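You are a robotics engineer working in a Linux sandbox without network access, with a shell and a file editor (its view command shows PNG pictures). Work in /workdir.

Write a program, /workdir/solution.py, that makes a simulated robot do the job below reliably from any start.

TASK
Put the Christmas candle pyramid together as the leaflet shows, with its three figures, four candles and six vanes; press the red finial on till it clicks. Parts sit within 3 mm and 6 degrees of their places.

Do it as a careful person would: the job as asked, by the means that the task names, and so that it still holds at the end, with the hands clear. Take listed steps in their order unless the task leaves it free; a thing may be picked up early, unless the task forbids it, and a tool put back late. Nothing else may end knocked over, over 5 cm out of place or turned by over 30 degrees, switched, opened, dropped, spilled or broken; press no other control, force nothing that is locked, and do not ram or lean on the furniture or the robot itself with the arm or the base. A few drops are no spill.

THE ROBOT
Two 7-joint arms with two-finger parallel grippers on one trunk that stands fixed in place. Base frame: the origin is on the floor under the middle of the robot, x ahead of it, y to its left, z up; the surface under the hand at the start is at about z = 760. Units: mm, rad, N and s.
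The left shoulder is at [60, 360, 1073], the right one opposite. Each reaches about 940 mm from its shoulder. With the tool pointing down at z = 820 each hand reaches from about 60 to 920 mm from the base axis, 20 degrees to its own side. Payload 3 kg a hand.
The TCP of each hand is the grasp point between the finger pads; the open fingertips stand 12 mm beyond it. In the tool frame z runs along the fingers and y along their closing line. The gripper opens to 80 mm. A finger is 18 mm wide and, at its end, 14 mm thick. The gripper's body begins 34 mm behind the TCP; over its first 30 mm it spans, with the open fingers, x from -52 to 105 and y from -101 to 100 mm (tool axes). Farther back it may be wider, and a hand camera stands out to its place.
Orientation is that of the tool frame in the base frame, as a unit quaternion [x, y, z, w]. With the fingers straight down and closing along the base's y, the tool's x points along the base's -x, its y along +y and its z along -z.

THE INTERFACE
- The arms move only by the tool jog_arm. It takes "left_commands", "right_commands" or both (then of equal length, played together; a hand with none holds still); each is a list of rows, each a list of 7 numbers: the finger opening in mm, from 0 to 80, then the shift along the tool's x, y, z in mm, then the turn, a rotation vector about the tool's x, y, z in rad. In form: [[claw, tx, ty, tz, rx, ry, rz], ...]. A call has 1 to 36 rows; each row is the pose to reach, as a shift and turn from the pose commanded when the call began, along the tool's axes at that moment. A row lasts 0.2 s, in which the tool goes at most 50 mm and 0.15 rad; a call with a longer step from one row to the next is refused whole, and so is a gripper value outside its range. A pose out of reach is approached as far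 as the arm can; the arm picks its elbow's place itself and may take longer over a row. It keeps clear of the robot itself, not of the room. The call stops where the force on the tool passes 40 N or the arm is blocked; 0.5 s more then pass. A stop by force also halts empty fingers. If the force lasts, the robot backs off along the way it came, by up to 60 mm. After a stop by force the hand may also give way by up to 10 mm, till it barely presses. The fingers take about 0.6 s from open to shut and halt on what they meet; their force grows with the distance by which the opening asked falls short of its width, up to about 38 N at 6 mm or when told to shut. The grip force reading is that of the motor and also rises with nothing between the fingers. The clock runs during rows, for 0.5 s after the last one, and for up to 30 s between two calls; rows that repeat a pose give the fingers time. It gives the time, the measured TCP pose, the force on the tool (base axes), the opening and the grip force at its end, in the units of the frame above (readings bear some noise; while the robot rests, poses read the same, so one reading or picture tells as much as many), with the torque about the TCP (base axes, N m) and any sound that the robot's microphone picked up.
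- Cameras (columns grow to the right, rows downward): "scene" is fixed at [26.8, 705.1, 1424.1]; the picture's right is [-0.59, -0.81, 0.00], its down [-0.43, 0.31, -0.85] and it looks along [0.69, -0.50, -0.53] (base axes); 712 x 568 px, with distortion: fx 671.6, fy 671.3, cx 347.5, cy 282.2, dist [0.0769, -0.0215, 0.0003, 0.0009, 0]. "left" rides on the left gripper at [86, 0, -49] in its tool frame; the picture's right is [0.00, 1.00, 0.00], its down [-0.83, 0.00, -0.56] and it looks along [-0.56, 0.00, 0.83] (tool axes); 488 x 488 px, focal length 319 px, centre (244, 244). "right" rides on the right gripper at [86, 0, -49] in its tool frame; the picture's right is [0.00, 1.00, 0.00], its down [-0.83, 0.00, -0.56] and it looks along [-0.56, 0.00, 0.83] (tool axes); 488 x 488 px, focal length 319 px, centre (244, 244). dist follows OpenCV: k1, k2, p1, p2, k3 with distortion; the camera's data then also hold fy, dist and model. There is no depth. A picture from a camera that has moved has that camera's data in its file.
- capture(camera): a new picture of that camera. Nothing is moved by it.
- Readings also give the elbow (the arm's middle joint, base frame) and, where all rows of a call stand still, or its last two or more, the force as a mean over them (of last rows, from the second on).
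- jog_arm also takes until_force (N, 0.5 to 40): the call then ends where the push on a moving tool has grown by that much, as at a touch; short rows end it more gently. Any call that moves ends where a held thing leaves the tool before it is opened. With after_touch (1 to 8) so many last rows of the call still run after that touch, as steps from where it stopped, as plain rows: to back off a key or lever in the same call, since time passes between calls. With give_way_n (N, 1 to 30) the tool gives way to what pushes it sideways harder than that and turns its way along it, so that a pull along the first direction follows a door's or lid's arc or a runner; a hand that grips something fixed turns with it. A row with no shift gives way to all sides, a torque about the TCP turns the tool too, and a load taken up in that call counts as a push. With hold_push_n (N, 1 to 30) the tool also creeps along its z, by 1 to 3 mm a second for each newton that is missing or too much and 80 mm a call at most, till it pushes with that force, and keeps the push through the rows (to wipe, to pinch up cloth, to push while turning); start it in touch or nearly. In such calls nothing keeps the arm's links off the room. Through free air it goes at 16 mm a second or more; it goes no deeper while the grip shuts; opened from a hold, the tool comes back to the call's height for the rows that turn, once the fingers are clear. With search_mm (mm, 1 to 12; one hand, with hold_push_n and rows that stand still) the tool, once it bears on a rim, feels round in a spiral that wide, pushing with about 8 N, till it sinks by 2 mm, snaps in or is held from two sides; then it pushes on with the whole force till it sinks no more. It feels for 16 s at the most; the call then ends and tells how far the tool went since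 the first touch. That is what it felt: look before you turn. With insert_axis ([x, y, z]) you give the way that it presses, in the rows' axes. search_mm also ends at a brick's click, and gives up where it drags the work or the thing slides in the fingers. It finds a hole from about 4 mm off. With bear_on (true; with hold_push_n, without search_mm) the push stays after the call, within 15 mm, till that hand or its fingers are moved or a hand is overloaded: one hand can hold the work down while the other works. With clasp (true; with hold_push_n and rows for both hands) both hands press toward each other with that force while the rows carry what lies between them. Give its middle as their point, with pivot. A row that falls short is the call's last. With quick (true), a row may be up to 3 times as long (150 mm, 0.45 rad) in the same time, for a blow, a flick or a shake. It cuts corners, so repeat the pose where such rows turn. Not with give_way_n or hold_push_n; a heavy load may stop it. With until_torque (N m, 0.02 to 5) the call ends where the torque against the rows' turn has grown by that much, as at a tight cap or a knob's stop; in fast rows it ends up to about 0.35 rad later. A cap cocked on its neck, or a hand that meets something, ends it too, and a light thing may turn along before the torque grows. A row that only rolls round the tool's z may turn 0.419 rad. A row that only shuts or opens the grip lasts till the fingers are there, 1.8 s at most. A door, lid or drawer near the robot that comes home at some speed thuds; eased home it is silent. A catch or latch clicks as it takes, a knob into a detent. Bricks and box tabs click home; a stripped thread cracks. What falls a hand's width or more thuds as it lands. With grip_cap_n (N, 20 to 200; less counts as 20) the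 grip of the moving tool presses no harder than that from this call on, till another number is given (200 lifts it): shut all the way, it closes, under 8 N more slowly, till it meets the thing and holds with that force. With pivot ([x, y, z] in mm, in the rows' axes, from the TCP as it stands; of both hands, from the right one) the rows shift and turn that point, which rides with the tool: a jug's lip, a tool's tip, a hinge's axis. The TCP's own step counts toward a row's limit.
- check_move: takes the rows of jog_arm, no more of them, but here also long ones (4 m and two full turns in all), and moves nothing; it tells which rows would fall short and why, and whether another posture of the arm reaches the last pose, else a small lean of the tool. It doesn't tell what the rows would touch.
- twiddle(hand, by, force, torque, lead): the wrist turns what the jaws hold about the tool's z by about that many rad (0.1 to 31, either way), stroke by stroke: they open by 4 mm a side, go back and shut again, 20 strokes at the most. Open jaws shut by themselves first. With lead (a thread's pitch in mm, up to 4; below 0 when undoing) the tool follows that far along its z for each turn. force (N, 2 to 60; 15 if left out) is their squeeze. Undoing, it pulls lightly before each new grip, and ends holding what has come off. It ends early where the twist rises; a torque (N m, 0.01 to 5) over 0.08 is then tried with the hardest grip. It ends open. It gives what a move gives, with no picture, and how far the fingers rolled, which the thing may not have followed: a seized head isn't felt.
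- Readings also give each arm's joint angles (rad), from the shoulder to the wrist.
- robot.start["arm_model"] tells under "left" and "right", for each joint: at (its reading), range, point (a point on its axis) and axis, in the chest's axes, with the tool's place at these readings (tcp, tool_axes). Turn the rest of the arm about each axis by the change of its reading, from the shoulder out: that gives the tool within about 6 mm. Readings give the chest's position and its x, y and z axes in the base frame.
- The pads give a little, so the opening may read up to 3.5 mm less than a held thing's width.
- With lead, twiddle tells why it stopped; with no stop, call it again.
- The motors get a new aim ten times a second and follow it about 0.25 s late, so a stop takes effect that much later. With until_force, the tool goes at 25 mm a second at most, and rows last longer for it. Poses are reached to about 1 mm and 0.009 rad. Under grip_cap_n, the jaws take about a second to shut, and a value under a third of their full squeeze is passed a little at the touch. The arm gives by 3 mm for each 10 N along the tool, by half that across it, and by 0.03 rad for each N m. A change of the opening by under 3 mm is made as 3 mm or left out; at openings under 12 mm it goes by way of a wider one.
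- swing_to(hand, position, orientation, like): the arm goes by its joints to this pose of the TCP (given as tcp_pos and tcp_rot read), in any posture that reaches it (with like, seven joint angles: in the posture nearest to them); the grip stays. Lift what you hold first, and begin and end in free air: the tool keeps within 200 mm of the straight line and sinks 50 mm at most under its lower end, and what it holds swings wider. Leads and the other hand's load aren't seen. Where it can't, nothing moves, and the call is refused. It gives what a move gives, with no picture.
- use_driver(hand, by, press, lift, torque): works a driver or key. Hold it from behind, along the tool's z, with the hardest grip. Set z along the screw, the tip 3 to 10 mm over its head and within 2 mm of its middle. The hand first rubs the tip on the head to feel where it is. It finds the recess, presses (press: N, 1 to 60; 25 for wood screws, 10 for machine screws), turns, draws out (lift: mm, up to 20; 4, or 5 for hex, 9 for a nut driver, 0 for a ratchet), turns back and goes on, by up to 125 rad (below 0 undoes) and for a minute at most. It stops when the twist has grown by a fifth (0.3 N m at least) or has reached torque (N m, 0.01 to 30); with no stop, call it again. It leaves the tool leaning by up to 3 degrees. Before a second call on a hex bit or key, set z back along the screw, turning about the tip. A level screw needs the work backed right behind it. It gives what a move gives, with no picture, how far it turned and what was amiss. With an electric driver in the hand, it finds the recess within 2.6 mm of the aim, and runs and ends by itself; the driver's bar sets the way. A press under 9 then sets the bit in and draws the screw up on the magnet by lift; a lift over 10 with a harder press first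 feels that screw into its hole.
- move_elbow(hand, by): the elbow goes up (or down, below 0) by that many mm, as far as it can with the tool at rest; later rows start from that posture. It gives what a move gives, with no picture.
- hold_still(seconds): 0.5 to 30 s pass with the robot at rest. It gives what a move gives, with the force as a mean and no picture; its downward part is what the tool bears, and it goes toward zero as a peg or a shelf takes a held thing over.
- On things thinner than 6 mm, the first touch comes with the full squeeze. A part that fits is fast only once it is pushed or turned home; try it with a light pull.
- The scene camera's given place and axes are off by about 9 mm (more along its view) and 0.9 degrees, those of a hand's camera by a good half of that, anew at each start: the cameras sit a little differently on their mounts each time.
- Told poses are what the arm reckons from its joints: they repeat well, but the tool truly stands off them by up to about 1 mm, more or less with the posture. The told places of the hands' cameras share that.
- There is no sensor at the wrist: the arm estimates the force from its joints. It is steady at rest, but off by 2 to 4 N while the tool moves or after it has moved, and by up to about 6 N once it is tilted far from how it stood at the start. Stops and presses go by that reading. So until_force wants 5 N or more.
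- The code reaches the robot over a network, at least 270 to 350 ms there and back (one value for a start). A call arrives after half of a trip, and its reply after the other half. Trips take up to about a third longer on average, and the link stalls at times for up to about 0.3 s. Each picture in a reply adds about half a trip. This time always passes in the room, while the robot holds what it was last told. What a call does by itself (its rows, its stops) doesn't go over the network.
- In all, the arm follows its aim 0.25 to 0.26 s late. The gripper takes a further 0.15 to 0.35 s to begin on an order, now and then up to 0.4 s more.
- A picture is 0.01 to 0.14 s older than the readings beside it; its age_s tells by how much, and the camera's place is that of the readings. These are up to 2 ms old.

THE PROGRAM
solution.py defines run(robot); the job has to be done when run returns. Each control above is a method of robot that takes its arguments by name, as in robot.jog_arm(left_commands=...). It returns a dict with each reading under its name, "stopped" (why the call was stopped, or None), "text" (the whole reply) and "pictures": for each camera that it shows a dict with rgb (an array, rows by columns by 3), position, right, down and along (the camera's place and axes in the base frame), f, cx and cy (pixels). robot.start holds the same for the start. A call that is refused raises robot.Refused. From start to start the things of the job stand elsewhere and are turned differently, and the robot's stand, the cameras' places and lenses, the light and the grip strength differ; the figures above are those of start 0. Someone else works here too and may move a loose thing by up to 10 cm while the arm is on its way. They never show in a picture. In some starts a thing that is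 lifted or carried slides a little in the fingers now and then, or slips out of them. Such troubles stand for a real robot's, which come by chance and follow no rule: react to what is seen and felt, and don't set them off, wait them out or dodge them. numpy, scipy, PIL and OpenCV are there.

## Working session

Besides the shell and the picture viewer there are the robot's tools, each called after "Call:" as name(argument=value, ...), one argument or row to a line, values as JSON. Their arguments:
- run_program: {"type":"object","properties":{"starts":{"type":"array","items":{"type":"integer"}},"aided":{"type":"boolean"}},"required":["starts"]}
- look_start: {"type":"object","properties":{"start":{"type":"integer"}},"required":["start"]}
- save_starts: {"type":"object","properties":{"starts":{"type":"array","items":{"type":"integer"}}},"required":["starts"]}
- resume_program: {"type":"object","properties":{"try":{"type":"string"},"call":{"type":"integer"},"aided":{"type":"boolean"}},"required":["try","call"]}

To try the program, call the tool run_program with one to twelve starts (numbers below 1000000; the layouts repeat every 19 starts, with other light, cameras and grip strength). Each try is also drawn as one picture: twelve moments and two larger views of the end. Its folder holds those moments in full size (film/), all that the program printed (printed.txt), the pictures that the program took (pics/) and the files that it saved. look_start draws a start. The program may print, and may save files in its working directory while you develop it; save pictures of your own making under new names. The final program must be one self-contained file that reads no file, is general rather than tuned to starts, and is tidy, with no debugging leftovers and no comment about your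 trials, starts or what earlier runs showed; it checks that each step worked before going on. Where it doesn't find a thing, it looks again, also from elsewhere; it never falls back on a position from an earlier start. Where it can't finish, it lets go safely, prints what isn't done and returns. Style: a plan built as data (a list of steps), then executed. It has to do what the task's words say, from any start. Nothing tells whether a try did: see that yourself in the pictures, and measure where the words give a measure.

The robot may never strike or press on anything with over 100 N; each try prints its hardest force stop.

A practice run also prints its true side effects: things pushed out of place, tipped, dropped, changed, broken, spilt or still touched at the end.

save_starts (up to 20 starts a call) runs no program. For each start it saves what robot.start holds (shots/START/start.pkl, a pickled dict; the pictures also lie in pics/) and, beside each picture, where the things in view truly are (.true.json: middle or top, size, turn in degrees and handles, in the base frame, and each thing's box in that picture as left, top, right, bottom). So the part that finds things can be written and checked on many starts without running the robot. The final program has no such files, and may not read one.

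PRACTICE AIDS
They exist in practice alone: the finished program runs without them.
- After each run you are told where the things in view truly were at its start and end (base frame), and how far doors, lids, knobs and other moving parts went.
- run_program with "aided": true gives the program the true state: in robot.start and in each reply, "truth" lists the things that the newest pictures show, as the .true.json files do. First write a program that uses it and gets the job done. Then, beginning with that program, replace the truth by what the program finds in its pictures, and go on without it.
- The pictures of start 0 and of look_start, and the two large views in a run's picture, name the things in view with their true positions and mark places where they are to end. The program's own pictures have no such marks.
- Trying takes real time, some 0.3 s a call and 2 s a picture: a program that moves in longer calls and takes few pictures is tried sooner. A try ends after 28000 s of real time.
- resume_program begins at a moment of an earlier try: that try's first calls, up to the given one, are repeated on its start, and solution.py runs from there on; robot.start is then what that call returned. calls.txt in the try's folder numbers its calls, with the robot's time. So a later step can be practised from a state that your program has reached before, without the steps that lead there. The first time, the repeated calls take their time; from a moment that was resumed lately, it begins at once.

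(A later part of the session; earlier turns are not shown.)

```bash
cd /workdir; for s in 96 114; do awk '/CHECKPOINT 8 /,/CHECKPOINT 9 /' runs/035_start$s/log.txt | grep -v swing | cut -c1-175 | tail -n +8 | head -62; done
```

```text
 321   631s     r jog_arm 5  tcp [ 631.8 -378.1  823.3] F [ 0.2  0.1 -0.7] w 27.2 
 322   631s   track beam  0.62 n13 in hand [ 0.19 -0.03 -0.23  0.53 -0.09 -0.06]
 322   631s choose beam cost 1.2 [ 632.71 -423.55  808.6 ] yaw 90.0 tilt 0.3 inhand  -> r[w28 o44 at [45  0 14] lean 1 az 190]
 333   652s   track beam  0.7 n12 in hand [-0.21 -0.06 -0.36 -0.11  0.26  0.02] on host [  0.68   0.36 244.44   0.61   0.18   0.13]
 334   660s     r jog_arm 13 {'until_force': 10} tcp [773.3 -74.  954.8] F [-2.1 -0.4  1.8] w 27.2 
 336   660s   track beam  0.71 n2 in hand [ 0.3  -0.08 -0.28  0.07  0.14  0.09] on host [ -1.09   3.25 181.35   0.08  -0.3   -0.43]
 337   663s     r jog_arm 4 {'until_force': 10} tcp [770.7 -74.1 955. ] F [ 0.6 -1.8 -0.1] w 27.2 
 339   663s   track beam  0.71 n2 in hand [ 0.34 -0.11 -0.32 -0.03  0.14  0.09] on host [ -1.13   0.39 181.51  -0.25  -0.05   0.06]
 340   666s     r jog_arm 7 {'until_force': 7} tcp [770.8 -73.6 950.8] F [-1.  -1.3  0.3] w 27.2 STOP stopped in row 7 (right hand): the force on the tool changed by as much a
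 341   668s     r jog_arm 6 {'until_force': 10} tcp [769.2 -75.2 936.2] F [-0.7  0.6  1.3] w 27.2 
 343   668s   track beam  0.73 n2 in hand [ 0.07 -0.05 -0.23 -0.11  0.08  0.01] on host [  0.67  -1.01 162.29  -0.18   0.08   0.22]
 344   672s     r jog_arm 4 {'until_force': 10} tcp [769.1 -74.7 936.2] F [-1.9 -0.9 -0.3] w 27.2 
 346   672s   track beam  0.73 n2 in hand [-0.02 -0.03 -0.23 -0.25  0.07 -0.02] on host [  0.36  -1.03 162.33  -0.06   0.1    0.26]
 347   675s     r jog_arm 4 {'until_force': 10} tcp [769.3 -74.7 936.5] F [-1.5 -0.6  0.4] w 27.2 
 349   675s   track beam  0.72 n2 in hand [ 0.07 -0.02 -0.24 -0.15  0.05 -0.02] on host [  0.22  -0.85 162.61  -0.16   0.08   0.29]
 350   678s     r jog_arm 4 {'until_force': 10} tcp [769.3 -74.9 936.1] F [-1.  -1.   0.1] w 27.2 
 352   678s   track beam  0.72 n2 in hand [ 0.01 -0.06 -0.28 -0.31  0.04  0.  ] on host [  0.31  -0.71 162.55  -0.02   0.08   0.28]
 353   681s     r jog_arm 4 {'until_force': 10} tcp [769.4 -75.4 935.8] F [-0.8 -0.9  1. ] w 27.2 
 355   681s   track beam  0.71 n2 in hand [-0.09 -0.07 -0.22 -0.22  0.03  0.02] on host [  0.72  -0.65 162.04  -0.12   0.05   0.25]
 356   685s     r jog_arm 10 {'until_force': 7} tcp [769.  -74.1 922. ] F [-0.4 -0.1  1.8] w 27.2 
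 358   685s   track beam  0.69 n12 in hand [ 3.53  0.08  0.17 -0.12  0.34 -0.1 ] on host [ -4.44  -0.91 147.92  -0.14   0.02   0.4 ]
 359   691s     r jog_arm 9 {'until_force': 10} tcp [769.2 -78.6 937.1] F [-0.2 -1.6  0.5] w 27.2 
 361   691s   track beam  0.71 n2 in hand [ 3.48  0.06  0.23 -0.24  0.55 -0.08] on host [ -0.35  -0.14 162.96   0.27  -0.01  -0.13]
 362   694s     r jog_arm 4 {'until_force': 10} tcp [768.9 -78.9 936.5] F [ 0.3  0.9 -0.6] w 27.2 
 364   694s   track beam  0.71 n2 in hand [ 3.08  0.13  0.39 -0.36  0.59 -0.15] on host [  0.4   -0.15 162.49   0.38   0.01  -0.06]
 365   697s     r jog_arm 4 {'until_force': 10} tcp [769.2 -78.9 937.2] F [ 0.3 -1.4  0.9] w 27.2 
 367   697s   track beam  0.7 n2 in hand [ 3.13  0.12  0.41 -0.37  0.59 -0.15] on host [  0.29   0.   162.87   0.39   0.01  -0.04]
 368   701s     r jog_arm 10 {'until_force': 7} tcp [769.6 -78.9 932.9] F [-1.5 -1.7  0.2] w 27.2 STOP stopped in row 7 (right hand): the force on the tool changed by as much 
 370   701s   track beam  0.74 n2 in hand [ 2.98  0.12  0.4  -0.33  0.7  -0.16] on host [  0.36   0.18 158.74   0.28   0.13   0.02]
 371   704s     r jog_arm 6 {'until_force': 10} tcp [769.3 -77.3 936.3] F [-1.4 -0.1 -0.6] w 27.2 
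 373   704s   track beam  0.71 n2 in hand [ 3.3   0.17  0.13 -0.44  0.39 -0.2 ] on host [ -0.24  -0.14 162.3   -0.27  -0.16   0.1 ]
 374   708s     r jog_arm 10 {'until_force': 7} tcp [769.8 -78.  932.1] F [-0.7 -0.2  0.5] w 27.2 STOP stopped in row 7 (right hand): the force on the tool changed by as much 
 376   708s   track beam  0.72 n2 in hand [ 4.13  0.2   0.21 -0.48  0.34 -0.25] on host [ -1.37   0.15 158.16  -0.23  -0.17   0.11]
 377   714s     r jog_arm 19  tcp [ 768.9  -74.5 1016.9] F [-0.6 -0.1 -0.8] w 27.2 
 377   714s PRINT put a beam on the base: the beam stopped 10.3 mm short
 377   714s choose beam cost 4.2 [ 770.75  -25.91 1003.25] yaw -89.8 tilt 1.3 inhand  -> r[w28 o44 at [49  0 15] lean 1 az 35]
 380   715s   track beam  0.71 n12 in hand [ 0.55 -0.01 -0.58  0.26  0.29 -0.01] on host [  4.24   0.31 245.58  -0.36  -0.03  -0.2 ]
 381   722s     r jog_arm 14 {'until_force': 10} tcp [771.8 -73.6 954.7] F [ 0.1 -0.7 -0.1] w 27.2 
 383   722s   track beam  0.72 n2 in hand [ 0.26 -0.07 -0.35 -0.02  0.17  0.07] on host [ -1.41   1.38 180.94   0.5    0.01  -0.2 ]
 384   726s     r jog_arm 5 {'until_force': 10} tcp [770.4 -72.6 955.5] F [ 0.  -0.7  0. ] w 27.2 
 386   726s   track beam  0.72 n2 in hand [ 0.34 -0.12 -0.44  0.02  0.22  0.1 ] on host [ -2.83  -0.22 181.78  -0.26  -0.14  -0.24]
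 387   729s     r jog_arm 4 {'until_force': 10} tcp [770.3 -73.4 954.9] F [ 0.7 -0.6  0.9] w 27.2 
 389   729s   track beam  0.72 n2 in hand [ 0.25 -0.1  -0.33 -0.04  0.18  0.09] on host [ -1.94  -0.72 181.1   -0.03   0.03   0.22]
 390   732s     r jog_arm 7 {'until_force': 7} tcp [770.3 -73.5 945.6] F [ 0.3 -0.4 -0.6] w 27.2 
 391   734s     r jog_arm 5 {'until_force': 10} tcp [770.9 -75.6 936.2] F [ 0.2 -1.6  1.2] w 27.2 
 393   734s   track beam  0.74 n2 in hand [-0.31 -0.06 -0.13 -0.06  0.23  0.02] on host [  0.72   0.18 162.46  -0.     0.08   0.3 ]
 394   737s     r jog_arm 4 {'until_force': 10} tcp [770.8 -74.4 936.6] F [-0.7 -1.2  0.1] w 27.2 
 396   737s   track beam  0.73 n2 in hand [ 0.08 -0.08 -0.22 -0.18  0.13  0.02] on host [ -0.51   0.05 162.61   0.11   0.05   0.32]
 397   740s     r jog_arm 4 {'until_force': 10} tcp [770.6 -74.9 936.2] F [-0.6 -1.1 -0.6] w 27.2 
 399   740s   track beam  0.73 n2 in hand [-0.21 -0.05 -0.21 -0.14  0.18  0.01] on host [  0.13   0.26 162.48   0.07   0.03  -0.18]
 400   744s     r jog_arm 10 {'until_force': 7} tcp [770.5 -75.2 922. ] F [ 0.2 -1.2  2.6] w 27.2 
 402   744s   track beam  0.69 n12 in hand [ 2.21 -0.06 -0.26 -0.53  0.06 -0.03] on host [ -1.93   0.31 147.87   0.53  -0.24  -0.08]
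 403   751s     r jog_arm 8  tcp [771.  -75.3 977.5] F [ 1.1 -0.9 -0.9] w 44.3 
 405   751s   track beam  0.7 n12 [771.65 -31.56 907.39] yaw -90.0 tilt 0.5 on host [  1.2    0.22 147.39   0.44   0.08   0.15]
 405   751s CHECKPOINT 9 call 405 real 1352
 347   709s     l jog_arm 4  tcp [ 617.7 -203.8  823. ] F [0.3 0.3 0.9] w 27.0 
 348   709s   track beam  0.75 n2 in hand [ 1.35 -0.05 -0.32 -0.65  0.4   0.17]
 348   709s choose beam cost 0.6 [ 634.56 -260.59  807.91] yaw -73.4 tilt 0.6 inhand  -> l[w28 o44 at [-59   0  14] lean 10 az 86]
 354   720s   track beam  0.8 n2 in hand [ 1.38 -0.09 -0.32 -0.64  0.46  0.24] on host [  0.8    0.39 243.91  -0.02   0.09   0.13]
 355   726s     l jog_arm 13 {'until_force': 10} tcp [770.2 178.7 956. ] F [-0.2 -1.4  2.2] w 27.0 
 357   726s   track beam  0.77 n2 in hand [ 0.87 -0.18  0.12 -1.03  0.39  0.33] on host [  0.83   0.68 181.11   0.39   0.06   0.1 ]
 358   729s     l jog_arm 5 {'until_force': 10} tcp [771.  180.7 956.4] F [ 1.7 -1.3  1.2] w 27.0 
 360   729s   track beam  0.78 n2 in hand [ 0.96 -0.16  0.05 -1.23  0.39  0.38] on host [ -1.32   1.4  181.96  -0.02  -0.21   0.09]
 361   732s     l jog_arm 4 {'until_force': 10} tcp [771.  180.9 955.8] F [ 0.9 -0.1  0.4] w 27.0 
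 363   732s   track beam  0.77 n2 in hand [ 1.01 -0.14  0.01 -1.35  0.38  0.39] on host [ -1.6    1.58 181.43   0.09  -0.24   0.06]
 364   735s     l jog_arm 4 {'until_force': 10} tcp [770.9 180.8 955.9] F [ 0.6 -1.4  0. ] w 27.0 
 366   735s   track beam  0.77 n2 in hand [ 1.02 -0.11 -0.02 -1.19  0.41  0.37] on host [ -1.49   1.12 181.14   0.03   0.12  -0.24]
 367   739s     l jog_arm 7 {'until_force': 7} tcp [771.1 181.5 949.6] F [ 1.1 -0.2  4.9] w 27.0 
 368   740s     l jog_arm 5 {'until_force': 10} tcp [769.7 179.7 936.9] F [1.1 1.  0.9] w 27.0 
 370   740s   track beam LOST 0.4 n12 in hand [ 1.02 -0.11 -0.02 -1.19  0.41  0.37] on host [ -0.42  -0.19 162.39   0.05   0.15  -0.23]
 370   740s PRINT put a beam on the base: the beam is not where it was
 371   747s     l jog_arm 8 {'until_force': 14} tcp [769.1 182.3 977.1] F [0.  0.5 0.7] w 27.0 
 377   753s   track beam LOST 0.4 n32 in hand [ 1.02 -0.11 -0.02 -1.19  0.41  0.37]
 377   753s choose beam cost 2.0 [769.61 123.49 962.34] yaw -90.2 tilt 0.1 inhand  -> l[w28 o44 at [-60   0  15] lean 10 az 263]
 381   767s     l jog_arm 9 {'until_force': 14} tcp [ 769.7  185.1 1016.8] F [0.9 1.  0.4] w 27.0 
 390   780s   track beam  0.77 n2 in hand [ 1.88 -0.15 -0.08 -0.45 -3.94  0.12]
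 391   781s     l jog_arm 3  tcp [639.7 362.6 791. ] F [ 0.7 -0.9 -0.7] w 27.0 
 392   784s     l jog_arm 6 {'until_force': 6} tcp [640.7 362.5 784.2] F [ 1.4 -0.8  0.1] w 27.0 
 393   786s     l jog_arm 7  tcp [639.6 354.2 830. ] F [ 1.2 -1.3  0.1] w 44.0 
 394   786s   track beam  0.84 n2 [639.47 422.57 769.2 ] yaw 90.2 tilt 0.6
 401   803s seek beam [('1.13', [639, 422, 776], 0)]
 401   803s choose beam cost 2.9 [639.43 421.8  770.25] yaw -89.8 tilt 0.4 l[w28 o44 at [45  0 14] lean 0 az 347]  -> l[w28 o44 at [45  0 14] lean 0 az 274]
 403   839s   track beam  0.84 n2 [639.32 421.56 769.37] yaw -89.9 tilt 2.2
 404   842s     l jog_arm 4  tcp [640.2 467.1 806.4] F [ 0.4 -0.6  1.4] w 44.0 
 405   842s   track beam  0.81 n2 [638.93 421.42 769.44] yaw -89.9 tilt 4.3
 406   844s     l jog_arm 5 {'until_force': 10} tcp [640.  467.5 784.8] F [ 0.5 -1.   2.4] w 44.0 
 407   846s     l jog_arm 1  tcp [640.4 466.9 784.4] F [ 1.7 -1.1  1.4] w 27.0 
 408   848s     l jog_arm 4  tcp [639.6 467.4 823. ] F [ 1.4 -0.7 -0.3] w 27.0 
 409   848s   track beam  0.81 n2 in hand [ 1.72  0.13 -1.37  0.94  0.46  0.14]
 409   848s choose beam cost 0.7 [639.49 420.01 810.29] yaw 90.1 tilt 0.4 inhand  -> l[w28 o44 at [47  0 13] lean 1 az 155]
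 421   866s   track beam  0.74 n2 in hand [ 1.63  0.19 -1.35  0.42  0.37  0.19] on host [  0.16   0.11 243.37   0.38  -0.04   0.13]
 422   871s     l jog_arm 13 {'until_force': 10} tcp [772.3  73.5 954.6] F [ 0.9 -0.7  0.5] w 27.0 
 424   871s   track beam  0.71 n2 in hand [ 1.23  0.22 -0.97  1.13  0.18  0.13] on host [ -0.15   2.39 181.65  -0.95   0.04   0.21]
 425   874s     l jog_arm 4 {'until_force': 10} tcp [771.3  73.6 955. ] F [1.1 0.  0.2] w 27.0 
 427   874s   track beam  0.76 n2 in hand [ 1.21  0.24 -0.99  1.26  0.16 -0.11] on host [ -0.14   2.07 181.63  -0.22  -0.33  -0.06]
 428   877s     l jog_arm 4 {'until_force': 10} tcp [771.7  74.6 954.4] F [0.6 0.5 0.1] w 27.0 
 430   877s   track beam  0.81 n2 in hand [ 1.08  0.2  -0.86  1.66  0.07 -0.05] on host [ -0.87   2.65 181.45  -0.53   0.04  -0.15]
 431   880s     l jog_arm 4 {'until_force': 10} tcp [770.5  75.4 954.6] F [ 0.3 -0.6  1.2] w 27.0 
 433   880s   track beam  0.82 n2 in hand [ 0.88  0.2  -0.68  1.97  0.02 -0.18] on host [ -1.17   1.61 181.61  -0.44  -0.19  -0.01]
 434   883s     l jog_arm 4 {'until_force': 10} tcp [770.3  76.  954.9] F [ 0.7 -0.8  1. ] w 27.0 
 436   883s   track beam  0.75 n2 in hand [ 0.99  0.12 -0.73  2.    0.12 -0.02] on host [ -2.21   1.62 181.9    0.14   0.12  -0.19]
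 437   886s     l jog_arm 7 {'until_force': 7} tcp [770.3  74.6 944.6] F [ 1.9 -0.1  1. ] w 27.0 
 438   888s     l jog_arm 5 {'until_force': 10} tcp [769.4  73.7 935.8] F [ 0.8 -0.4  1.4] w 27.0 
 440   888s   track beam  0.82 n2 in hand [-0.36 -0.23 -0.42  0.13  0.18  0.06] on host [  1.12   0.76 162.63   2.06   0.11  -0.3 ]
 441   891s     l jog_arm 4 {'until_force': 10} tcp [769.3  75.  935.4] F [0.8 0.  1.2] w 27.0 
 443   891s   track beam  0.83 n2 in hand [-0.28 -0.28 -0.44  0.11  0.13  0.16] on host [ -0.13  -0.38 162.13   0.19  -0.14  -0.13]
 444   894s     l jog_arm 4 {'until_force': 10} tcp [769.6  74.6 935.2] F [ 0.2 -0.8  0.4] w 27.0 
 446   894s   track beam  0.85 n2 in hand [-2.34 -0.28  0.11  0.14  0.23  0.14] on host [  1.94   0.1  161.59   0.16  -0.09  -0.1 ]
 447   897s     l jog_arm 5 {'until_force': 10} tcp [769.3  77.1 936.7] F [-0.1 -1.1  0.7] w 27.0 
 449   897s   track beam  0.85 n2 in hand [-2.85 -0.19  0.19  0.09  0.37  0.38] on host [ -0.33   0.29 162.8    0.24  -0.05  -0.32]
 450   900s     l jog_arm 4 {'until_force': 10} tcp [769.4  77.  936.2] F [ 0.9 -0.8  0.9] w 27.0 
 452   900s   track beam  0.85 n2 in hand [-2.75 -0.17  0.15  0.03  0.4   0.41] on host [ -0.3    0.22 162.42   0.27  -0.07   0.14]
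 453   903s     l jog_arm 10 {'until_force': 7} tcp [769.7  76.6 932.5] F [ 1.1 -1.3  1.3] w 27.0 STOP stopped in row 7 (left hand): the force on the tool changed by as much a
 455   903s   track beam  0.86 n2 in hand [-2.78 -0.12  0.19 -0.07  0.43  0.4 ] on host [ -0.13   0.57 158.82   0.7    0.16   0.16]
 456   906s     l jog_arm 6 {'until_force': 10} tcp [768.9  76.8 936.3] F [ 1.2 -1.4  0.3] w 27.0 
 458   906s   track beam  0.84 n2 in hand [-2.61 -0.18  0.21 -0.16  0.45  0.17] on host [  0.07  -0.69 162.63  -0.36   0.02   0.35]
 459   909s     l jog_arm 4 {'until_force': 10} tcp [768.8  76.4 936.5] F [ 0.9 -1.7  0.2] w 27.0 
```

```bash
cd /workdir; for s in 90 92 88 93 99 101 105 106 114 116 96; do echo "== $s"; grep "track bear" runs/035_start$s/log.txt | awk '/on host/ || $1>600' | tail -4 | cut -c1-175;  grep "track turntable" runs/035_start$s/log.txt | tail -2 | cut -c1-150; done
```

```text
== 90
 254   496s   track bear  0.69 n12 in hand [ 0.84  0.1   0.34 -1.85 -0.28 -4.44] on host [ -0.06 -40.07  14.99   0.25  -0.03  -0.45]
 257   502s   track bear  0.66 n12 in hand [ 0.55  0.21  0.65 -1.81 -0.26 -4.43] on host [ -0.49 -38.73   4.2   -1.12  -0.2   -0.31]
 260   508s   track bear  0.66 n12 [665.26 138.42 786.37] yaw -98.4 tilt 1.0 on host [  1.13 -39.43   4.46  -0.5   -0.87  -2.8 ]
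 891  1570s   track bear  0.69 n3 [664.55 138.12 787.16] yaw -97.1 tilt 1.4
 225   441s   track turntable  0.83 n2 [704.47 135.86 782.09] yaw -94.5 tilt 0.1 on host [  0.48  39.66  -4.46  -0.21   0.34 120.01]
 891  1570s   track turntable  0.72 n2 [703.69 135.93 782.09] yaw -94.5 tilt 0.1 on host [  0.43  39.46  -5.11   0.25   0.6  119.93]
== 92
 224   422s   track bear  0.71 n2 in hand [ 0.36  0.04 -0.57 -0.01  0.23 -0.57] on host [ -0.13 -40.03  14.91   0.02  -0.17  -0.23]
 227   426s   track bear  0.69 n12 in hand [ 0.37  0.02 -0.56  0.53  0.31  0.04] on host [ -0.13 -39.7    5.18  -1.37  -0.32  -1.21]
 230   431s   track bear  0.67 n12 [731.99  21.55 786.26] yaw -92.2 tilt 0.8 on host [  0.21 -39.92   4.71  -0.63  -0.61  -0.55]
 765  1356s   track bear  0.73 n2 [731.45  20.79 786.7 ] yaw -93.7 tilt 0.4
 190   369s   track turntable  0.88 n2 [771.4   20.44 781.9 ] yaw -91.9 tilt 0.2 on host [ -0.68  39.84  -4.82   0.02  -0.03 121.99]
 765  1356s   track turntable  0.82 n2 [771.8   20.08 781.88] yaw -91.3 tilt 0.5 on host [ -0.62  40.03  -5.    -0.18   0.23 121.72]
== 88
 263   525s   track bear  0.68 n12 in hand [-0.06  0.27  0.72 -1.73  1.25 -1.6 ] on host [  0.27 -39.56  14.44   0.34  -0.71   0.09]
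 266   531s   track bear  0.67 n12 in hand [-0.02  0.26  0.7  -1.17  0.06 -1.5 ] on host [  0.09 -39.85   5.9   -3.57   0.4    0.88]
 269   537s   track bear  0.74 n2 [729.38  71.89 787.  ] yaw -90.3 tilt 2.1 on host [ -0.37 -40.91   5.17  -2.2    0.54   0.94]
 908  1732s   track bear  0.71 n2 [728.74  71.8  787.24] yaw -89.1 tilt 2.1
 229   470s   track turntable  0.82 n2 [770.68  70.6  782.21] yaw -90.8 tilt 0.2 on host [  1.89  39.07  -3.1    0.93  -1.15 118.21]
 908  1732s   track turntable  0.77 n2 [769.35  71.33 782.11] yaw -90.8 tilt 0.1 on host [  1.88  39.7   -3.84   0.62  -0.22 118.16]
== 93
 241   457s   track bear  0.67 n12 in hand [ 0.73  0.02  0.21  0.8  -1.16  0.84] on host [ -0.01 -40.11  14.58  -0.53  -0.03   0.51]
 244   463s   track bear  0.64 n12 in hand [ 0.42 -0.09  0.52  0.72 -1.15  0.3 ] on host [  0.47 -39.29   5.14  -1.2   -0.29   0.02]
 247   469s   track bear  0.66 n12 [730.86 120.53 786.57] yaw -90.4 tilt 0.8 on host [  0.4  -40.03   4.86  -0.92  -0.13  -0.13]
 903  1723s   track bear  0.78 n2 [730.93 120.73 786.81] yaw -90.6 tilt 0.1
 214   411s   track turntable  0.81 n2 [770.53 121.03 781.62] yaw -90.8 tilt 0.2 on host [  -0.68   40.5    -4.08    0.08   -0.1  -119.2 ]
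 903  1723s   track turntable  0.82 n2 [771.11 120.99 781.99] yaw -90.0 tilt 0.3 on host [  -1.22   40.49   -4.83    0.07   -0.29 -118.89]
== 99
 249   516s   track bear  0.69 n12 in hand [ 0.46  0.07 -0.    0.11 -0.14 -0.19] on host [ -0.03 -39.97  14.95   0.2    0.01   0.18]
 252   522s   track bear  0.69 n12 in hand [ 0.4  -0.06  0.05  0.18  0.08 -0.9 ] on host [  0.67 -39.94   5.05  -0.83  -0.36   0.99]
 255   528s   track bear  0.68 n12 [731.53  20.82 786.48] yaw -89.9 tilt 0.6 on host [  0.47 -39.69   4.7   -0.67  -0.1    1.23]
 818  1503s   track bear  0.78 n2 [730.94  20.02 787.25] yaw -90.8 tilt 0.3
 219   464s   track turntable  0.87 n2 [771.26  20.33 782.16] yaw -91.2 tilt 0.1 on host [  -0.6    40.28   -4.88    0.16   -0.16 -119.66]
 818  1503s   track turntable  0.8 n2 [770.81  20.04 782.22] yaw -90.8 tilt 0.1 on host [  -0.94   40.38   -4.98   -0.27   -0.15 -119.6 ]
== 101
 255   454s   track bear  0.71 n2 in hand [-0.56 -0.09 -0.51  0.08  0.1  -0.92] on host [  0.19 -40.11  14.25   0.02  -0.16  -0.07]
 258   458s   track bear  0.7 n2 in hand [-0.61 -0.11 -0.4   0.21  0.22 -0.65] on host [  0.39 -39.7    5.38  -2.25  -0.16  -0.29]
 261   462s   track bear  0.71 n2 [730.99  20.49 786.5 ] yaw -92.7 tilt 1.8 on host [  0.39 -40.17   4.87  -1.86  -0.32  -1.57]
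 803  1334s   track bear  0.75 n2 [730.35  20.62 786.72] yaw -92.0 tilt 1.0
 214   388s   track turntable  0.88 n2 [770.85  20.47 781.71] yaw -91.0 tilt 0.1 on host [  3.21  39.58  -5.18  -0.35   0.27 116.27]
 803  1334s   track turntable  0.82 n2 [770.42  20.54 781.95] yaw -90.5 tilt 0.2 on host [  4.26  39.7   -5.17  -0.28   0.53 114.92]
== 105
 242   465s   track bear  0.64 n12 in hand [ 1.67  0.14  0.83  0.95 -0.42 -2.16] on host [  0.06 -39.88  14.84  -0.23  -0.07  -1.02]
 245   471s   track bear  0.67 n12 in hand [ 1.22  0.25  1.23  1.9  -0.28 -1.57] on host [  0.13 -39.31   5.58  -4.35  -0.64  -0.41]
 248   477s   track bear  0.64 n12 [730.65  20.72 785.96] yaw -89.8 tilt 1.7 on host [  0.22 -40.16   5.23  -3.64  -0.89   0.1 ]
 834  1554s   track bear  0.73 n2 [729.4   20.39 785.93] yaw -91.4 tilt 2.1
 209   407s   track turntable  0.82 n2 [770.8   21.   782.15] yaw -89.5 tilt 0.2 on host [  -0.66   40.39   -4.31    0.11    0.44 -119.68]
 834  1554s   track turntable  0.78 n2 [770.85  20.38 782.26] yaw -90.7 tilt 1.0 on host [  -0.73   40.12   -4.41    0.23    0.25 -119.45]
== 106
 237   443s   track bear  0.69 n12 in hand [ 0.17  0.09  0.03  0.35 -0.39 -0.14] on host [ -0.09 -39.96  14.49   0.23   0.04  -0.69]
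 240   449s   track bear  0.7 n12 in hand [ 0.25  0.08 -0.   -0.2  -0.15 -1.15] on host [ -0.08 -39.83   5.46  -2.51  -0.24   0.9 ]
 243   454s   track bear  0.7 n12 [730.82  22.24 786.54] yaw -93.4 tilt 1.0 on host [  0.25 -40.48   4.96  -1.14  -0.03  -1.  ]
 840  1480s   track bear  0.68 n3 [730.85  22.09 786.96] yaw -91.3 tilt 1.2
 198   378s   track turntable  0.85 n2 [771.37  20.37 781.75] yaw -92.2 tilt 0.1 on host [  -0.47   40.48   -4.64    0.1     0.42 -120.06]
 840  1480s   track turntable  0.79 n2 [771.16  20.82 781.61] yaw -92.5 tilt 0.2 on host [  -0.31   40.39   -4.78    0.04    0.2  -120.02]
== 114
 280   591s   track bear  0.68 n12 in hand [-0.08 -0.13 -0.23 -0.31 -0.11 -0.17] on host [ -0.24 -39.95  14.18   0.46   0.5   -0.35]
 283   596s   track bear  0.69 n12 in hand [-0.41 -0.02  0.09  0.36 -0.04  0.14] on host [  0.41 -39.12   5.36  -2.3   -0.64  -0.35]
 286   602s   track bear  0.67 n12 [730.29 119.2  786.43] yaw -90.6 tilt 1.9 on host [  0.6  -39.99   4.87  -1.9   -0.48  -0.87]
 991  1852s   track bear  0.76 n2 [729.68 119.88 786.74] yaw -91.2 tilt 1.2
 222   449s   track turntable  0.83 n2 [770.4  120.38 781.7 ] yaw -89.6 tilt 0.2 on host [  -3.42   40.3    -4.56    0.46    0.26 -115.72]
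 991  1852s   track turntable  0.8 n2 [769.73 120.28 782.29] yaw -89.9 tilt 0.4 on host [  -3.8    40.18   -4.51    0.5     0.06 -115.76]
== 116
 238   479s   track bear  0.64 n12 in hand [ 0.36  0.02  0.52  0.2   0.06 -0.56] on host [  0.27 -39.98  14.63  -0.14   0.27   0.71]
 241   484s   track bear  0.63 n12 in hand [ 0.48 -0.08  0.46  0.39  0.53 -0.91] on host [  0.91 -40.01   4.1   -1.16  -0.4   -0.13]
 244   490s   track bear  0.61 n12 [731.41 120.43 786.1 ] yaw -89.3 tilt 0.5 on host [  0.5  -39.22   4.35  -0.05  -0.51   0.62]
1172  2103s   track bear  0.7 n2 [730.3  120.04 786.41] yaw -91.4 tilt 0.7
 212   433s   track turntable  0.83 n2 [770.75 121.04 782.06] yaw -90.4 tilt 0.0 on host [ -5.8   40.02  -3.95  -0.04  -0.21 128.26]
1172  2103s   track turntable  0.74 n2 [770.32 120.77 781.84] yaw -90.2 tilt 0.3 on host [ -5.3   39.73  -3.83   0.56  -0.18 127.83]
== 96
 245   488s   track bear  0.66 n12 in hand [-0.6  -0.04  0.37 -0.93  0.8  -2.6 ] on host [  0.22 -40.04  14.12  -0.02  -0.19   0.11]
 248   494s   track bear  0.66 n12 in hand [-1.03  0.15  0.82 -0.42  1.33 -2.92] on host [  0.2  -39.69   5.17  -2.2   -0.77   0.36]
 251   500s   track bear  0.62 n12 [732.23 -29.27 785.85] yaw -90.3 tilt 0.3 on host [  0.1  -38.91   4.08  -0.2   -0.26   0.75]
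 833  1502s   track bear  0.71 n3 [731.38 -29.91 787.01] yaw -94.0 tilt 0.8
 205   413s   track turntable  0.79 n2 [771.15 -29.99 781.77] yaw -91.4 tilt 0.2 on host [ -5.54  38.78  -4.36   0.54   0.17 128.51]
 833  1502s   track turntable  0.73 n2 [771.64 -30.22 782.36] yaw -91.2 tilt 0.3 on host [ -5.62  38.83  -4.35   0.23   0.32 128.45]
```

```bash
cd /workdir; awk '/CHECKPOINT 0 /,/CHECKPOINT 1 /' runs/035_start99/log.txt | cut -c1-230 | head -60
```

```text
  66   134s CHECKPOINT 0 call 66 real 429
  66   134s choose turntable cost 3.1 [706.62 241.7  770.09] yaw -89.6 tilt 0.1 l[w23 o39 at [ 0  0 26] lean 0 az 153]  -> l[w23 o39 at [ 0  0 26] lean 0 az 181]
  67   166s     l jog_arm 1  tcp [ 501.   439.7 1079.6] F [-0.1  1.8 -0.8] w 38.6 
  68   169s     l swing  tcp [706.4 241.1 839.2] q [ 0.03  0.64  0.16  1.78 -0.15  0.73 -1.81] d 1.6 err 0.03 late 0.1 w 38.6  
  69   169s   track turntable LOST 0.11 n3 [706.62 241.7  770.09] yaw -89.6 tilt 0.1
  69   169s PRINT put a turntable on the base: the turntable is not where it was
  70   172s     l swing  tcp [717.2 267.8 882.7] q [ 0.05  0.59  0.07  1.73  0.17  0.86 -1.85] d 0.3 err 0.02 late 0.6 w 38.6  
  72   175s     l swing  tcp [711.6 195.2 874.7] q [ 0.36  0.66 -0.02  1.63 -0.47  1.   -2.83] d 1.0 err 0.00 late 0.5 w 38.6  
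  73   175s   track turntable LOST 0.13 n3 [706.62 241.7  770.09] yaw -89.6 tilt 0.1
  74   180s     l swing  tcp [ 501.4  440.1 1079.7] q [-0.16 -0.3  -0.02  2.38 -0.01  1.07 -0.17] d 2.7 err 0.03 late 0.6 w 38.6  
  75   182s     l swing  tcp [630.1 289.8 941.8] q [ 0.23  0.19 -0.11  2.23  0.16  0.56 -0.54] d 0.5 err 0.01 late 0.0 w 38.6  
  77   187s     l swing  tcp [729.7 141.5 934.2] q [ 0.25  0.64  0.2   1.53 -0.62  1.07 -2.98] d 2.4 err 0.03 late 0.6 w 38.6  
  79   190s     l swing  tcp [755.3 318.5 941.7] q [ 0.04  0.63 -0.02  1.48  0.19  1.11 -2.16] d 0.8 err 0.02 late 0.6 w 38.6  
  80   190s seek turntable [('1.31', [757, 294, 785], 0)]
  80   190s choose turntable cost 3.1 [757.08 293.81 770.11] yaw -90.3 tilt 0.1 l[w23 o39 at [ 0  0 26] lean 0 az 172]  -> l[w23 o39 at [ 0  0 26] lean 0 az 181]
  81   224s     l swing  tcp [758.5 307.7 968.5] q [ 0.07  0.59 -0.02  1.49  0.1   1.11 -0.64] d 1.5 err 0.00 late -30.1 w 38.6  
  82   227s     l swing  tcp [758.1 294.4 857.7] q [ 0.14  0.72 -0.05  1.57  0.04  0.85  0.85] d 1.5 err 0.02 late -0.0 w 38.6  
  83   227s   track turntable  0.94 n2 [757.   293.87 770.3 ] yaw -90.3 tilt 0.1
  84   230s     l jog_arm 5  tcp [757.6 294.1 817.3] F [-0.3  1.6 -0.6] w 38.6 
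  85   230s   track turntable  0.93 n2 [757.15 293.85 769.98] yaw -90.3 tilt 0.2
  86   232s     l jog_arm 5 {'until_force': 10} tcp [757.6 294.  794.6] F [0.7 2.9 0.2] w 38.6 
  87   234s     l jog_arm 1  tcp [757.4 294.  794.7] F [0.4 2.9 0.3] w 20.8 
  88   236s     l jog_arm 6  tcp [757.9 294.2 856.9] F [-0.7  0.7 -1.4] w 21.1 
  89   236s   track turntable  0.89 n2 in hand [ 0.24 -0.02 -0.3  -0.02 -0.05  0.02]
  89   236s choose turntable cost 2.0 [757.26 293.72 832.13] yaw -90.3 tilt 0.1 inhand  -> l[w22 o38 at [ 0  0 25] lean 0 az 188]
  90   238s     l swing L tcp [762.1 271.1 852.7] q [ 0.13  0.75 -0.    1.53 -0.    0.87  0.63] d 0.2 err 0.02 late 0.5 w 21.1  
  91   239s     l swing L tcp [765.7 249.3 850.1] q [ 0.15  0.78  0.01  1.49 -0.02  0.88  0.39] d 0.2 err 0.00 late -0.1 w 21.1  
  92   241s     l swing L tcp [767.7 227.6 847.6] q [ 0.14  0.8   0.06  1.45 -0.06  0.91  0.18] d 0.2 err 0.02 late -0.0 w 21.1  
  93   242s     l swing L tcp [769.1 206.  845.3] q [ 0.15  0.83  0.08  1.41 -0.08  0.92 -0.06] d 0.2 err 0.01 late 0.0 w 21.1  
  94   243s     l swing L tcp [770.9 185.4 844. ] q [ 0.14  0.85  0.13  1.37 -0.13  0.94 -0.28] d 0.2 err 0.02 late -0.1 w 21.1  
  95   245s     l swing L tcp [771.7 165.3 842.6] q [ 0.16  0.89  0.14  1.32 -0.14  0.98 -0.52] d 0.2 err 0.01 late -0.1 w 21.1  
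  96   246s     l swing L tcp [772.5 146.4 841.4] q [ 0.16  0.91  0.19  1.28 -0.19  0.99 -0.74] d 0.2 err 0.02 late -0.0 w 21.1  
  97   248s     l swing L tcp [772.7 127.7 841.4] q [ 0.15  0.94  0.24  1.24 -0.24  1.01 -0.96] d 0.2 err 0.03 late 0.1 w 21.1  
  98   250s     l swing L tcp [771.6  94.  840.6] q [ 0.17  0.99  0.29  1.16 -0.29  1.05 -1.42] d 0.5 err 0.02 late 0.1 w 21.1  
  99   251s     l swing L tcp [771.2  64.8 841.9] q [ 0.17  1.05  0.37  1.07 -0.37  1.09 -1.87] d 0.4 err 0.03 late -0.0 w 21.1  
 100   253s     l swing L tcp [770.5  40.  843.1] q [ 0.2   1.09  0.4   1.   -0.4   1.13 -2.33] d 0.5 err 0.01 late -0.1 w 21.1  
 101   255s     l swing L tcp [770.8  20.2 845.6] q [ 0.21  1.15  0.47  0.91 -0.46  1.17 -2.79] d 0.5 err 0.00 late -0.1 w 21.1  
 102   259s     r swing  tcp [669.6 -51.6 849.1] q [-0.45  0.96  0.89  1.85 -2.26  0.32  1.56] d 2.3 err 0.02 late 0.1 w 79.9  
 104   259s   track turntable  0.86 n2 in hand [ 0.3   0.01 -0.3   0.01 -0.   -0.01] on host [  0.36   1.22  60.88   0.04   0.08 119.8 ]
 105   263s     l jog_arm 10 {'until_force': 10} tcp [769.   20.4 810. ] F [ 0.   1.7 -2. ] w 21.1 
 107   263s   track turntable  0.91 n2 in hand [ 0.29  0.02 -0.31  0.01 -0.01 -0.03] on host [  0.07  -0.36  25.39   0.13   0.08 119.86]
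 108   266s     l jog_arm 5 {'until_force': 7} tcp [769.1  20.3 806.7] F [-0.4  1.6  0.8] w 21.1 
 110   266s   track turntable  0.92 n2 in hand [ 0.28  0.01 -0.3  -0.   -0.01 -0.02] on host [  0.05  -0.27  22.1    0.08   0.03 120.36]
 111   270s     l jog_arm 8  tcp [769.4  20.3 861.8] F [ 0.4  2.3 -0.7] w 38.1 
 113   270s   track turntable  0.92 n2 [770.98  20.14 782.09] yaw 30.3 tilt 0.0 on host [  0.08  -0.24  22.07   0.04   0.   120.3 ]
 113   270s CHECKPOINT 1 call 113 real 681
```

```bash
cd /workdir; grep -n "passed its limit\|blocked" runs/035_start*/log.txt | grep -v PRINT | cut -c1-260; grep -n -B14 -A14 "passed its limit" runs/035_start99/log.txt | cut -c1-190 | head -90
```

```text
runs/035_start98/log.txt:671: 739  1342s     r jog_arm 10  tcp [ 648.2 -179.1  893.2] F [-2.2  1.6  0.1] w 34.9 STOP stopped in row 8 (left hand): the force on the tool passed its limit at 47 N (the readings are from after the stop) (hand on the other arm); th
runs/035_start99/log.txt:289: 317   638s     r jog_arm 1  tcp [ 636.6 -393.7  784.4] F [ 0.2 -0.9  2.3] w 27.3 STOP stopped in row 1 (right hand): the force on the tool passed its limit at 40 N (the readings are from after the stop); the commanded pose is now 
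runs/035_start99/log.txt:440: 483   922s     r jog_arm 1  tcp [ 673.8 -171.3  801.3] F [-0.8 -1.3  2.5] w 17.8 STOP stopped in row 1 (right hand): the force on the tool passed its limit at 40 N (the readings are from after the stop); the commanded pose is now 
275- 302   616s     l jog_arm 12 {'until_force': 10} tcp [770.5  97.5 920.4] F [0.8 0.7 0.1] w 18.9 
276- 304   616s   track pillar  0.73 n2 in hand [ 1.07  0.04  0.   -0.09 -0.05 -0.42] on host [-78.04  -0.51  21.76  -0.01   0.09  52.71]
277- 305   620s     l jog_arm 10 {'until_force': 7} tcp [771.7  97.8 906. ] F [-0.7  1.3  2.5] w 18.9 
278- 307   620s   track pillar  0.72 n2 in hand [ 0.99  0.06  0.04 -0.06  0.01 -0.34] on host [-78.24   0.21   6.97  -0.04   0.16  52.11]
279- 308   625s     l jog_arm 8  tcp [764.8 103.1 958.8] F [ 1.2  2.4 -1.3] w 35.9 
280- 310   625s   track pillar  0.73 n2 [771.17  98.51 766.98] yaw 90.3 tilt 0.1 on host [ -78.21    0.23    6.97   -0.21    0.   -179.72]
281- 310   625s CHECKPOINT 8 call 310 real 1137
282- 310   625s choose beam cost 3.8 [ 638.79 -333.71  770.19] yaw -92.1 tilt 0.6 r[w28 o44 at [-61   0  14] lean 10 az 272]  -> r[w28 o44 at [-61   0  14] lean 10 az 270]
283- 311   628s     r jog_arm 1  tcp [675.6  14.2 868.9] F [-1.  -2.8  1.8] w 44.0 
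284- 312   632s     r swing  tcp [ 637.  -404.1  830.7] q [-0.05  0.48 -0.05  2.08  0.33  0.63 -1.9 ] d 1.7 err 0.02 late 0.0 w 44.0  
285- 313   632s   track beam  0.83 n2 [ 638.39 -333.36  769.08] yaw -92.0 tilt 0.6
286- 314   634s     r jog_arm 4  tcp [ 636.6 -399.7  803.9] F [ 0.2 -1.6  1.3] w 44.0 
287- 315   634s   track beam  0.82 n2 [ 638.39 -332.56  768.77] yaw -91.9 tilt 0.9
288- 316   636s     r jog_arm 5 {'until_force': 10} tcp [ 636.7 -394.   784.6] F [-1.6  0.1  6.2] w 43.7 
289: 317   638s     r jog_arm 1  tcp [ 636.6 -393.7  784.4] F [ 0.2 -0.9  2.3] w 27.3 STOP stopped in row 1 (right hand): the force on the tool passed its limit at 40 N (the readings are fro
290- 318   640s     r jog_arm 6  tcp [ 637.  -396.6  836.9] F [-0.3 -2.3 -1. ] w 27.0 
291- 319   640s   track beam  0.73 n2 in hand [-0.31 -0.17  0.08 -0.52  0.31  0.07]
292- 319   640s choose beam cost 0.7 [ 638.56 -334.72  821.38] yaw 88.1 tilt 1.4 inhand  -> r[w28 o44 at [-61   0  14] lean 10 az 267]
293- 320   644s     l swing  tcp [ 501.4  439.6 1079.8] q [-0.16 -0.3  -0.02  2.38 -0.    1.07 -0.17] d 1.0 err 0.02 late 1.6 w 35.9  
294- 321   647s     r swing L tcp [ 701.   -43.2 1017.3] q [ 0.29  0.52  0.16  1.5   0.09  1.04 -1.18] d 0.7 err 0.01 late 0.7 w 27.0  
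295- 322   650s     r swing L tcp [ 770.8  -42.8 1017.1] q [ 0.29  0.79  0.15  1.05  0.06  1.22 -1.19] d 0.4 err 0.02 late 0.9 w 27.0  
296- 323   656s     l swing  tcp [695.6  94.5 937.7] q [-0.17  0.56  0.47  2.08  2.48  0.99  0.12] d 2.5 err 0.01 late 0.8 w 35.9  
297- 325   656s   track beam  0.83 n2 in hand [-0.34 -0.16  0.    0.3   0.33  0.18] on host [  0.79   0.27 242.41   0.05  -1.23 179.82]
298- 326   661s     r jog_arm 13 {'until_force': 10} tcp [771.2 -42.5 954.8] F [ 0.2 -1.7 -0.7] w 27.0 
299- 328   661s   track beam  0.81 n2 in hand [-0.31 -0.16  0.06 -0.15  0.48  0.2 ] on host [  1.34   0.37 179.82  -0.33   0.63 179.95]
300- 329   664s     r jog_arm 5 {'until_force': 10} tcp [770.9 -41.5 956.5] F [-1.4 -1.9 -0.2] w 27.0 
301- 331   664s   track beam  0.81 n2 in hand [-0.32 -0.14  0.13 -0.03  0.6   0.2 ] on host [  0.31   0.11 181.56  -0.02  -0.07 179.93]
302- 332   668s     r jog_arm 7 {'until_force': 7} tcp [770.8 -42.2 946.4] F [-0.3 -2.1  0.7] w 27.0 
303- 333   670s     r jog_arm 5 {'until_force': 10} tcp [770.7 -41.6 937.5] F [-0.6  0.   1. ] w 27.0 
--
426- 468   898s     l jog_arm 24 {'until_force': 10} tcp [835.7  88.8 854.6] F [ 0.7  0.8 -0.4] w 12.7 
427- 470   898s   track candle  0.74 n2 in hand [-0.22  0.06 -0.34  0.18 -0.85  0.23] on host [ -65.65   65.86   36.49    0.39   -0.14 -172.2 ]
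428- 471   902s     l jog_arm 11 {'until_force': 7} tcp [835.9  89.2 838.1] F [ 1.1 -0.2  1.2] w 12.7 
429- 473   902s   track candle  0.71 n2 in hand [-0.12  0.08 -0.39  0.15 -0.76  0.1 ] on host [ -66.21   65.9    19.79   -0.17   -0.25 -172.55]
430- 474   908s     l jog_arm 14  tcp [820.6 207.1 857.9] F [-0.7  0.1  0.2] w 29.7 
431- 476   908s   track candle  0.7 n12 [836.64  86.57 779.89] yaw 45.2 tilt 0.2 on host [-66.17  65.86  19.87   0.2    0.02 135.2 ]
432- 476   908s CHECKPOINT 13 call 476 real 1568
433- 476   908s choose hub cost 3.6 [ 674.67 -169.48  770.11] yaw -92.0 tilt 0.1 r[w20 o36 at [-1  0 31] lean 10 az 267]  -> r[w20 o36 at [-1  0 31] lean 10 az 203]
434- 477   913s     r swing  tcp [696.7 -54.8 947.3] q [ 0.21  0.48  0.24  1.89  0.44  0.38 -0.72] d 0.5 err 0.02 late 1.1 w 29.7  
435- 478   915s     r swing  tcp [ 674.2 -180.3  848.8] q [ 0.17  0.56  0.09  1.91  0.2   0.63 -1.45] d 0.7 err 0.03 late -0.0 w 29.7  
436- 479   915s   track hub  0.88 n2 [ 674.58 -169.34  769.6 ] yaw -91.9 tilt 0.1
437- 480   918s     r jog_arm 5  tcp [ 674.7 -175.3  822.3] F [-1.  -0.2  0.9] w 35.9 
438- 481   918s   track hub  0.88 n2 [ 674.63 -169.28  769.56] yaw -91.8 tilt 0.1
439- 482   921s     r jog_arm 5 {'until_force': 10} tcp [ 674.1 -171.4  801.1] F [ 0.3 -1.5  2. ] w 35.9 
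440: 483   922s     r jog_arm 1  tcp [ 673.8 -171.3  801.3] F [-0.8 -1.3  2.5] w 17.8 STOP stopped in row 1 (right hand): the force on the tool passed its limit at 40 N (the readings are fro
441- 484   924s     r jog_arm 4  tcp [ 675.1 -171.7  838.5] F [-1.1 -2.1  0.2] w 17.8 
442- 485   924s   track hub  0.82 n2 in hand [-1.12 -0.24  1.41 -0.02 -0.06 -0.11]
443- 485   924s choose hub cost 1.3 [ 675.59 -168.89  805.46] yaw 88.2 tilt 0.1 inhand  -> r[w19 o35 at [-2  0 33] lean 10 az 203]
444- 486   927s     r swing L tcp [ 661.1  -39.5 1036.4] q [ 0.17  0.4   0.35  1.67 -0.04  0.99 -0.57] d 0.9 err 0.01 late 0.5 w 17.8  
445- 487   928s     r swing L tcp [ 716.2    4.4 1040.5] q [ 0.2   0.64  0.42  1.31 -0.23  1.1  -0.17] d 0.4 err 0.01 late 0.0 w 17.8  
446- 488   930s     r swing L tcp [ 766.9   18.2 1031.9] q [ 0.25  0.87  0.45  0.97 -0.38  1.21  0.23] d 0.4 err 0.03 late -0.1 w 17.8  
447- 489   933s     l swing  tcp [ 765.5  156.  1007.4] q [ 0.48  0.76 -0.58  1.66  2.01  1.64  1.74] d 0.9 err 0.08 late 0.2 w 29.7  
448- 491   933s   track hub  0.83 n2 in hand [-1.26 -0.14  1.52  0.13  0.08 -0.03] on host [  0.29  -1.54 234.09  -0.38   0.05 119.85]
449- 492   937s     r jog_arm 7 {'until_force': 10} tcp [ 768.6   17.7 1008.7] F [ 0.2 -0.8  1.4] w 17.8 
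450- 494   937s   track hub  0.85 n2 in hand [-1.28 -0.12  1.54  0.16  0.03 -0.01] on host [  0.99  -1.21 210.57   0.37   0.09 119.78]
451- 495   940s     r jog_arm 5 {'until_force': 10} tcp [ 769.1   19.4 1009.3] F [-0.8 -0.2  0.7] w 17.8 
452- 497   940s   track hub  0.85 n2 in hand [-1.29 -0.11  1.54  0.18  0.02 -0.01] on host [ -0.38  -0.49 211.53  -0.37   0.15 120.31]
453- 498   943s     r jog_arm 4 {'until_force': 10} tcp [ 769.4   19.  1009.7] F [-0.8  0.3  0.5] w 17.8 
454- 500   943s   track hub  0.85 n2 in hand [-1.29 -0.11  1.55  0.19  0.01 -0.  ] on host [  0.21  -0.46 211.29  -0.29   0.24 120.29]
```

```bash
cd /workdir; grep "track bear" runs/035_start90/log.txt | cut -c1-170; grep "choose bear" runs/035_start90/log.txt | cut -c1-200; for s in 88 90 92 93 96 99 101 105 106 114 116; do echo "== $s"; grep PRINT runs/035_start$s/log.txt | cut -c1-170 | grep -v "ALL STEPS\|calls"; done
```

```text
 228   448s   track bear  0.66 n3 [689.36 452.46 769.56] yaw 155.9 tilt 3.2
 230   453s   track bear  0.68 n3 [690.39 454.79 770.99] yaw 155.3 tilt 0.3
 234   458s   track bear  0.67 n13 in hand [ 0.61  0.26  0.52  0.94 -0.15  1.21]
 245   481s   track bear  0.69 n12 in hand [ 0.92  0.14  0.26  1.07 -0.21  0.02] on host [ -5.64 -62.39  39.04  -0.14  -0.76   1.17]
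 248   487s   track bear  0.67 n12 in hand [ 1.11  0.22  0.11  0.36 -0.11 -0.35] on host [ -0.48 -39.67  14.77  -0.28   0.37   0.89]
 251   491s   track bear  0.67 n12 in hand [ 0.78  0.07  0.39 -2.05 -0.2  -4.58] on host [ -0.22 -39.44  14.93   0.14  -0.03   4.75]
 254   496s   track bear  0.69 n12 in hand [ 0.84  0.1   0.34 -1.85 -0.28 -4.44] on host [ -0.06 -40.07  14.99   0.25  -0.03  -0.45]
 257   502s   track bear  0.66 n12 in hand [ 0.55  0.21  0.65 -1.81 -0.26 -4.43] on host [ -0.49 -38.73   4.2   -1.12  -0.2   -0.31]
 260   508s   track bear  0.66 n12 [665.26 138.42 786.37] yaw -98.4 tilt 1.0 on host [  1.13 -39.43   4.46  -0.5   -0.87  -2.8 ]
 891  1570s   track bear  0.69 n3 [664.55 138.12 787.16] yaw -97.1 tilt 1.4
 225   441s choose bear cost 3.1 [690.55 455.1  770.26] yaw 155.8 tilt 1.1 l[w33 o49 at [ 1 -2 27] lean 30 az 68]  -> l[w33 o49 at [ 1 -2 27] lean 30 az 175]
 234   458s choose bear cost 0.8 [690.54 454.59 831.75] yaw 154.2 tilt 0.8 inhand  -> l[w34 o50 at [ 1 -1 28] lean 30 az 177]
== 88
 649  1184s PRINT put a vane on the hub: the vane had to be put down, as there was no way on with this grip
 763  1411s PRINT put a vane on the hub: the vane is not where it was
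 781  1484s PRINT put a vane on the hub: the fingers stopped 8 mm short and 22 mm wide at the vane
 826  1575s PRINT put a finial on the spindle: the finial is not where it was
== 90
  84   185s PRINT put a turntable on the base: the base is not where it was
 713  1265s PRINT put a vane on the hub: the vane had to be put down, as there was no way on with this grip
 812  1429s PRINT put a finial on the spindle: the finial is not where it was
== 92
== 93
 166   321s PRINT put a spruce on the turntable: the spruce is not where it was
 314   587s PRINT put a beam on the base: the beam is not where it was
 498   946s PRINT put a hub on the spindle: the hub is not where it was
 585  1129s PRINT put a vane on the hub: the right hand was stopped: None
 807  1527s PRINT put a finial on the spindle: the fingers stopped 0 mm short and 17 mm wide at the finial
 811  1535s PRINT put a finial on the spindle: the finial is not where it was
 830  1587s PRINT put a finial on the spindle: the fingers stopped 1 mm short and 18 mm wide at the finial
 834  1594s PRINT put a finial on the spindle: the finial is not where it was
== 96
 152   310s PRINT put a spruce on the turntable: the spruce is not where it was
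 377   714s PRINT put a beam on the base: the beam stopped 10.3 mm short
== 99
  69   169s PRINT put a turntable on the base: the turntable is not where it was
== 101
== 105
 551  1008s PRINT put a vane on the hub: the vane is not where it was
== 106
 587  1021s PRINT put a vane on the hub: the left arm has no free way
 730  1286s PRINT put a vane on the hub: the vane is not where it was
== 114
 246   490s PRINT put a bear on the turntable: the bear is not where it was
 370   740s PRINT put a beam on the base: the beam is not where it was
 470   920s PRINT put a beam on the base: the beam is not where it was
 646  1222s PRINT put a hub on the spindle: the hub is not where it was
 699  1324s PRINT put a hub on the spindle: the hub stopped 35.6 mm short
 895  1658s PRINT put a vane on the hub: the vane could not be picked up as it seemed to lie
== 116
 423   846s PRINT put a candle on the base: the candle lies otherwise than planned for
 517  1008s PRINT put a hub on the spindle: the hub stopped 37.2 mm short
 565  1062s PRINT put a hub on the spindle: the hub stopped 39.2 mm short
 613  1122s PRINT put a hub on the spindle: the hub stopped 40.2 mm short
 661  1196s PRINT put a hub on the spindle: the hub stopped 39.3 mm short
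 706  1247s PRINT put a hub on the spindle: the hub stopped 39.0 mm short
 732  1284s PRINT put a hub on the spindle: the hub stopped 38.6 mm short
 775  1346s PRINT put a hub on the spindle: the hub sits 1.6 mm and 10 degrees off
1045  1833s PRINT put a vane on the hub: the vane could not be picked up as it seemed to lie
1101  1967s PRINT put a finial on the spindle: the finial is not where it was
```

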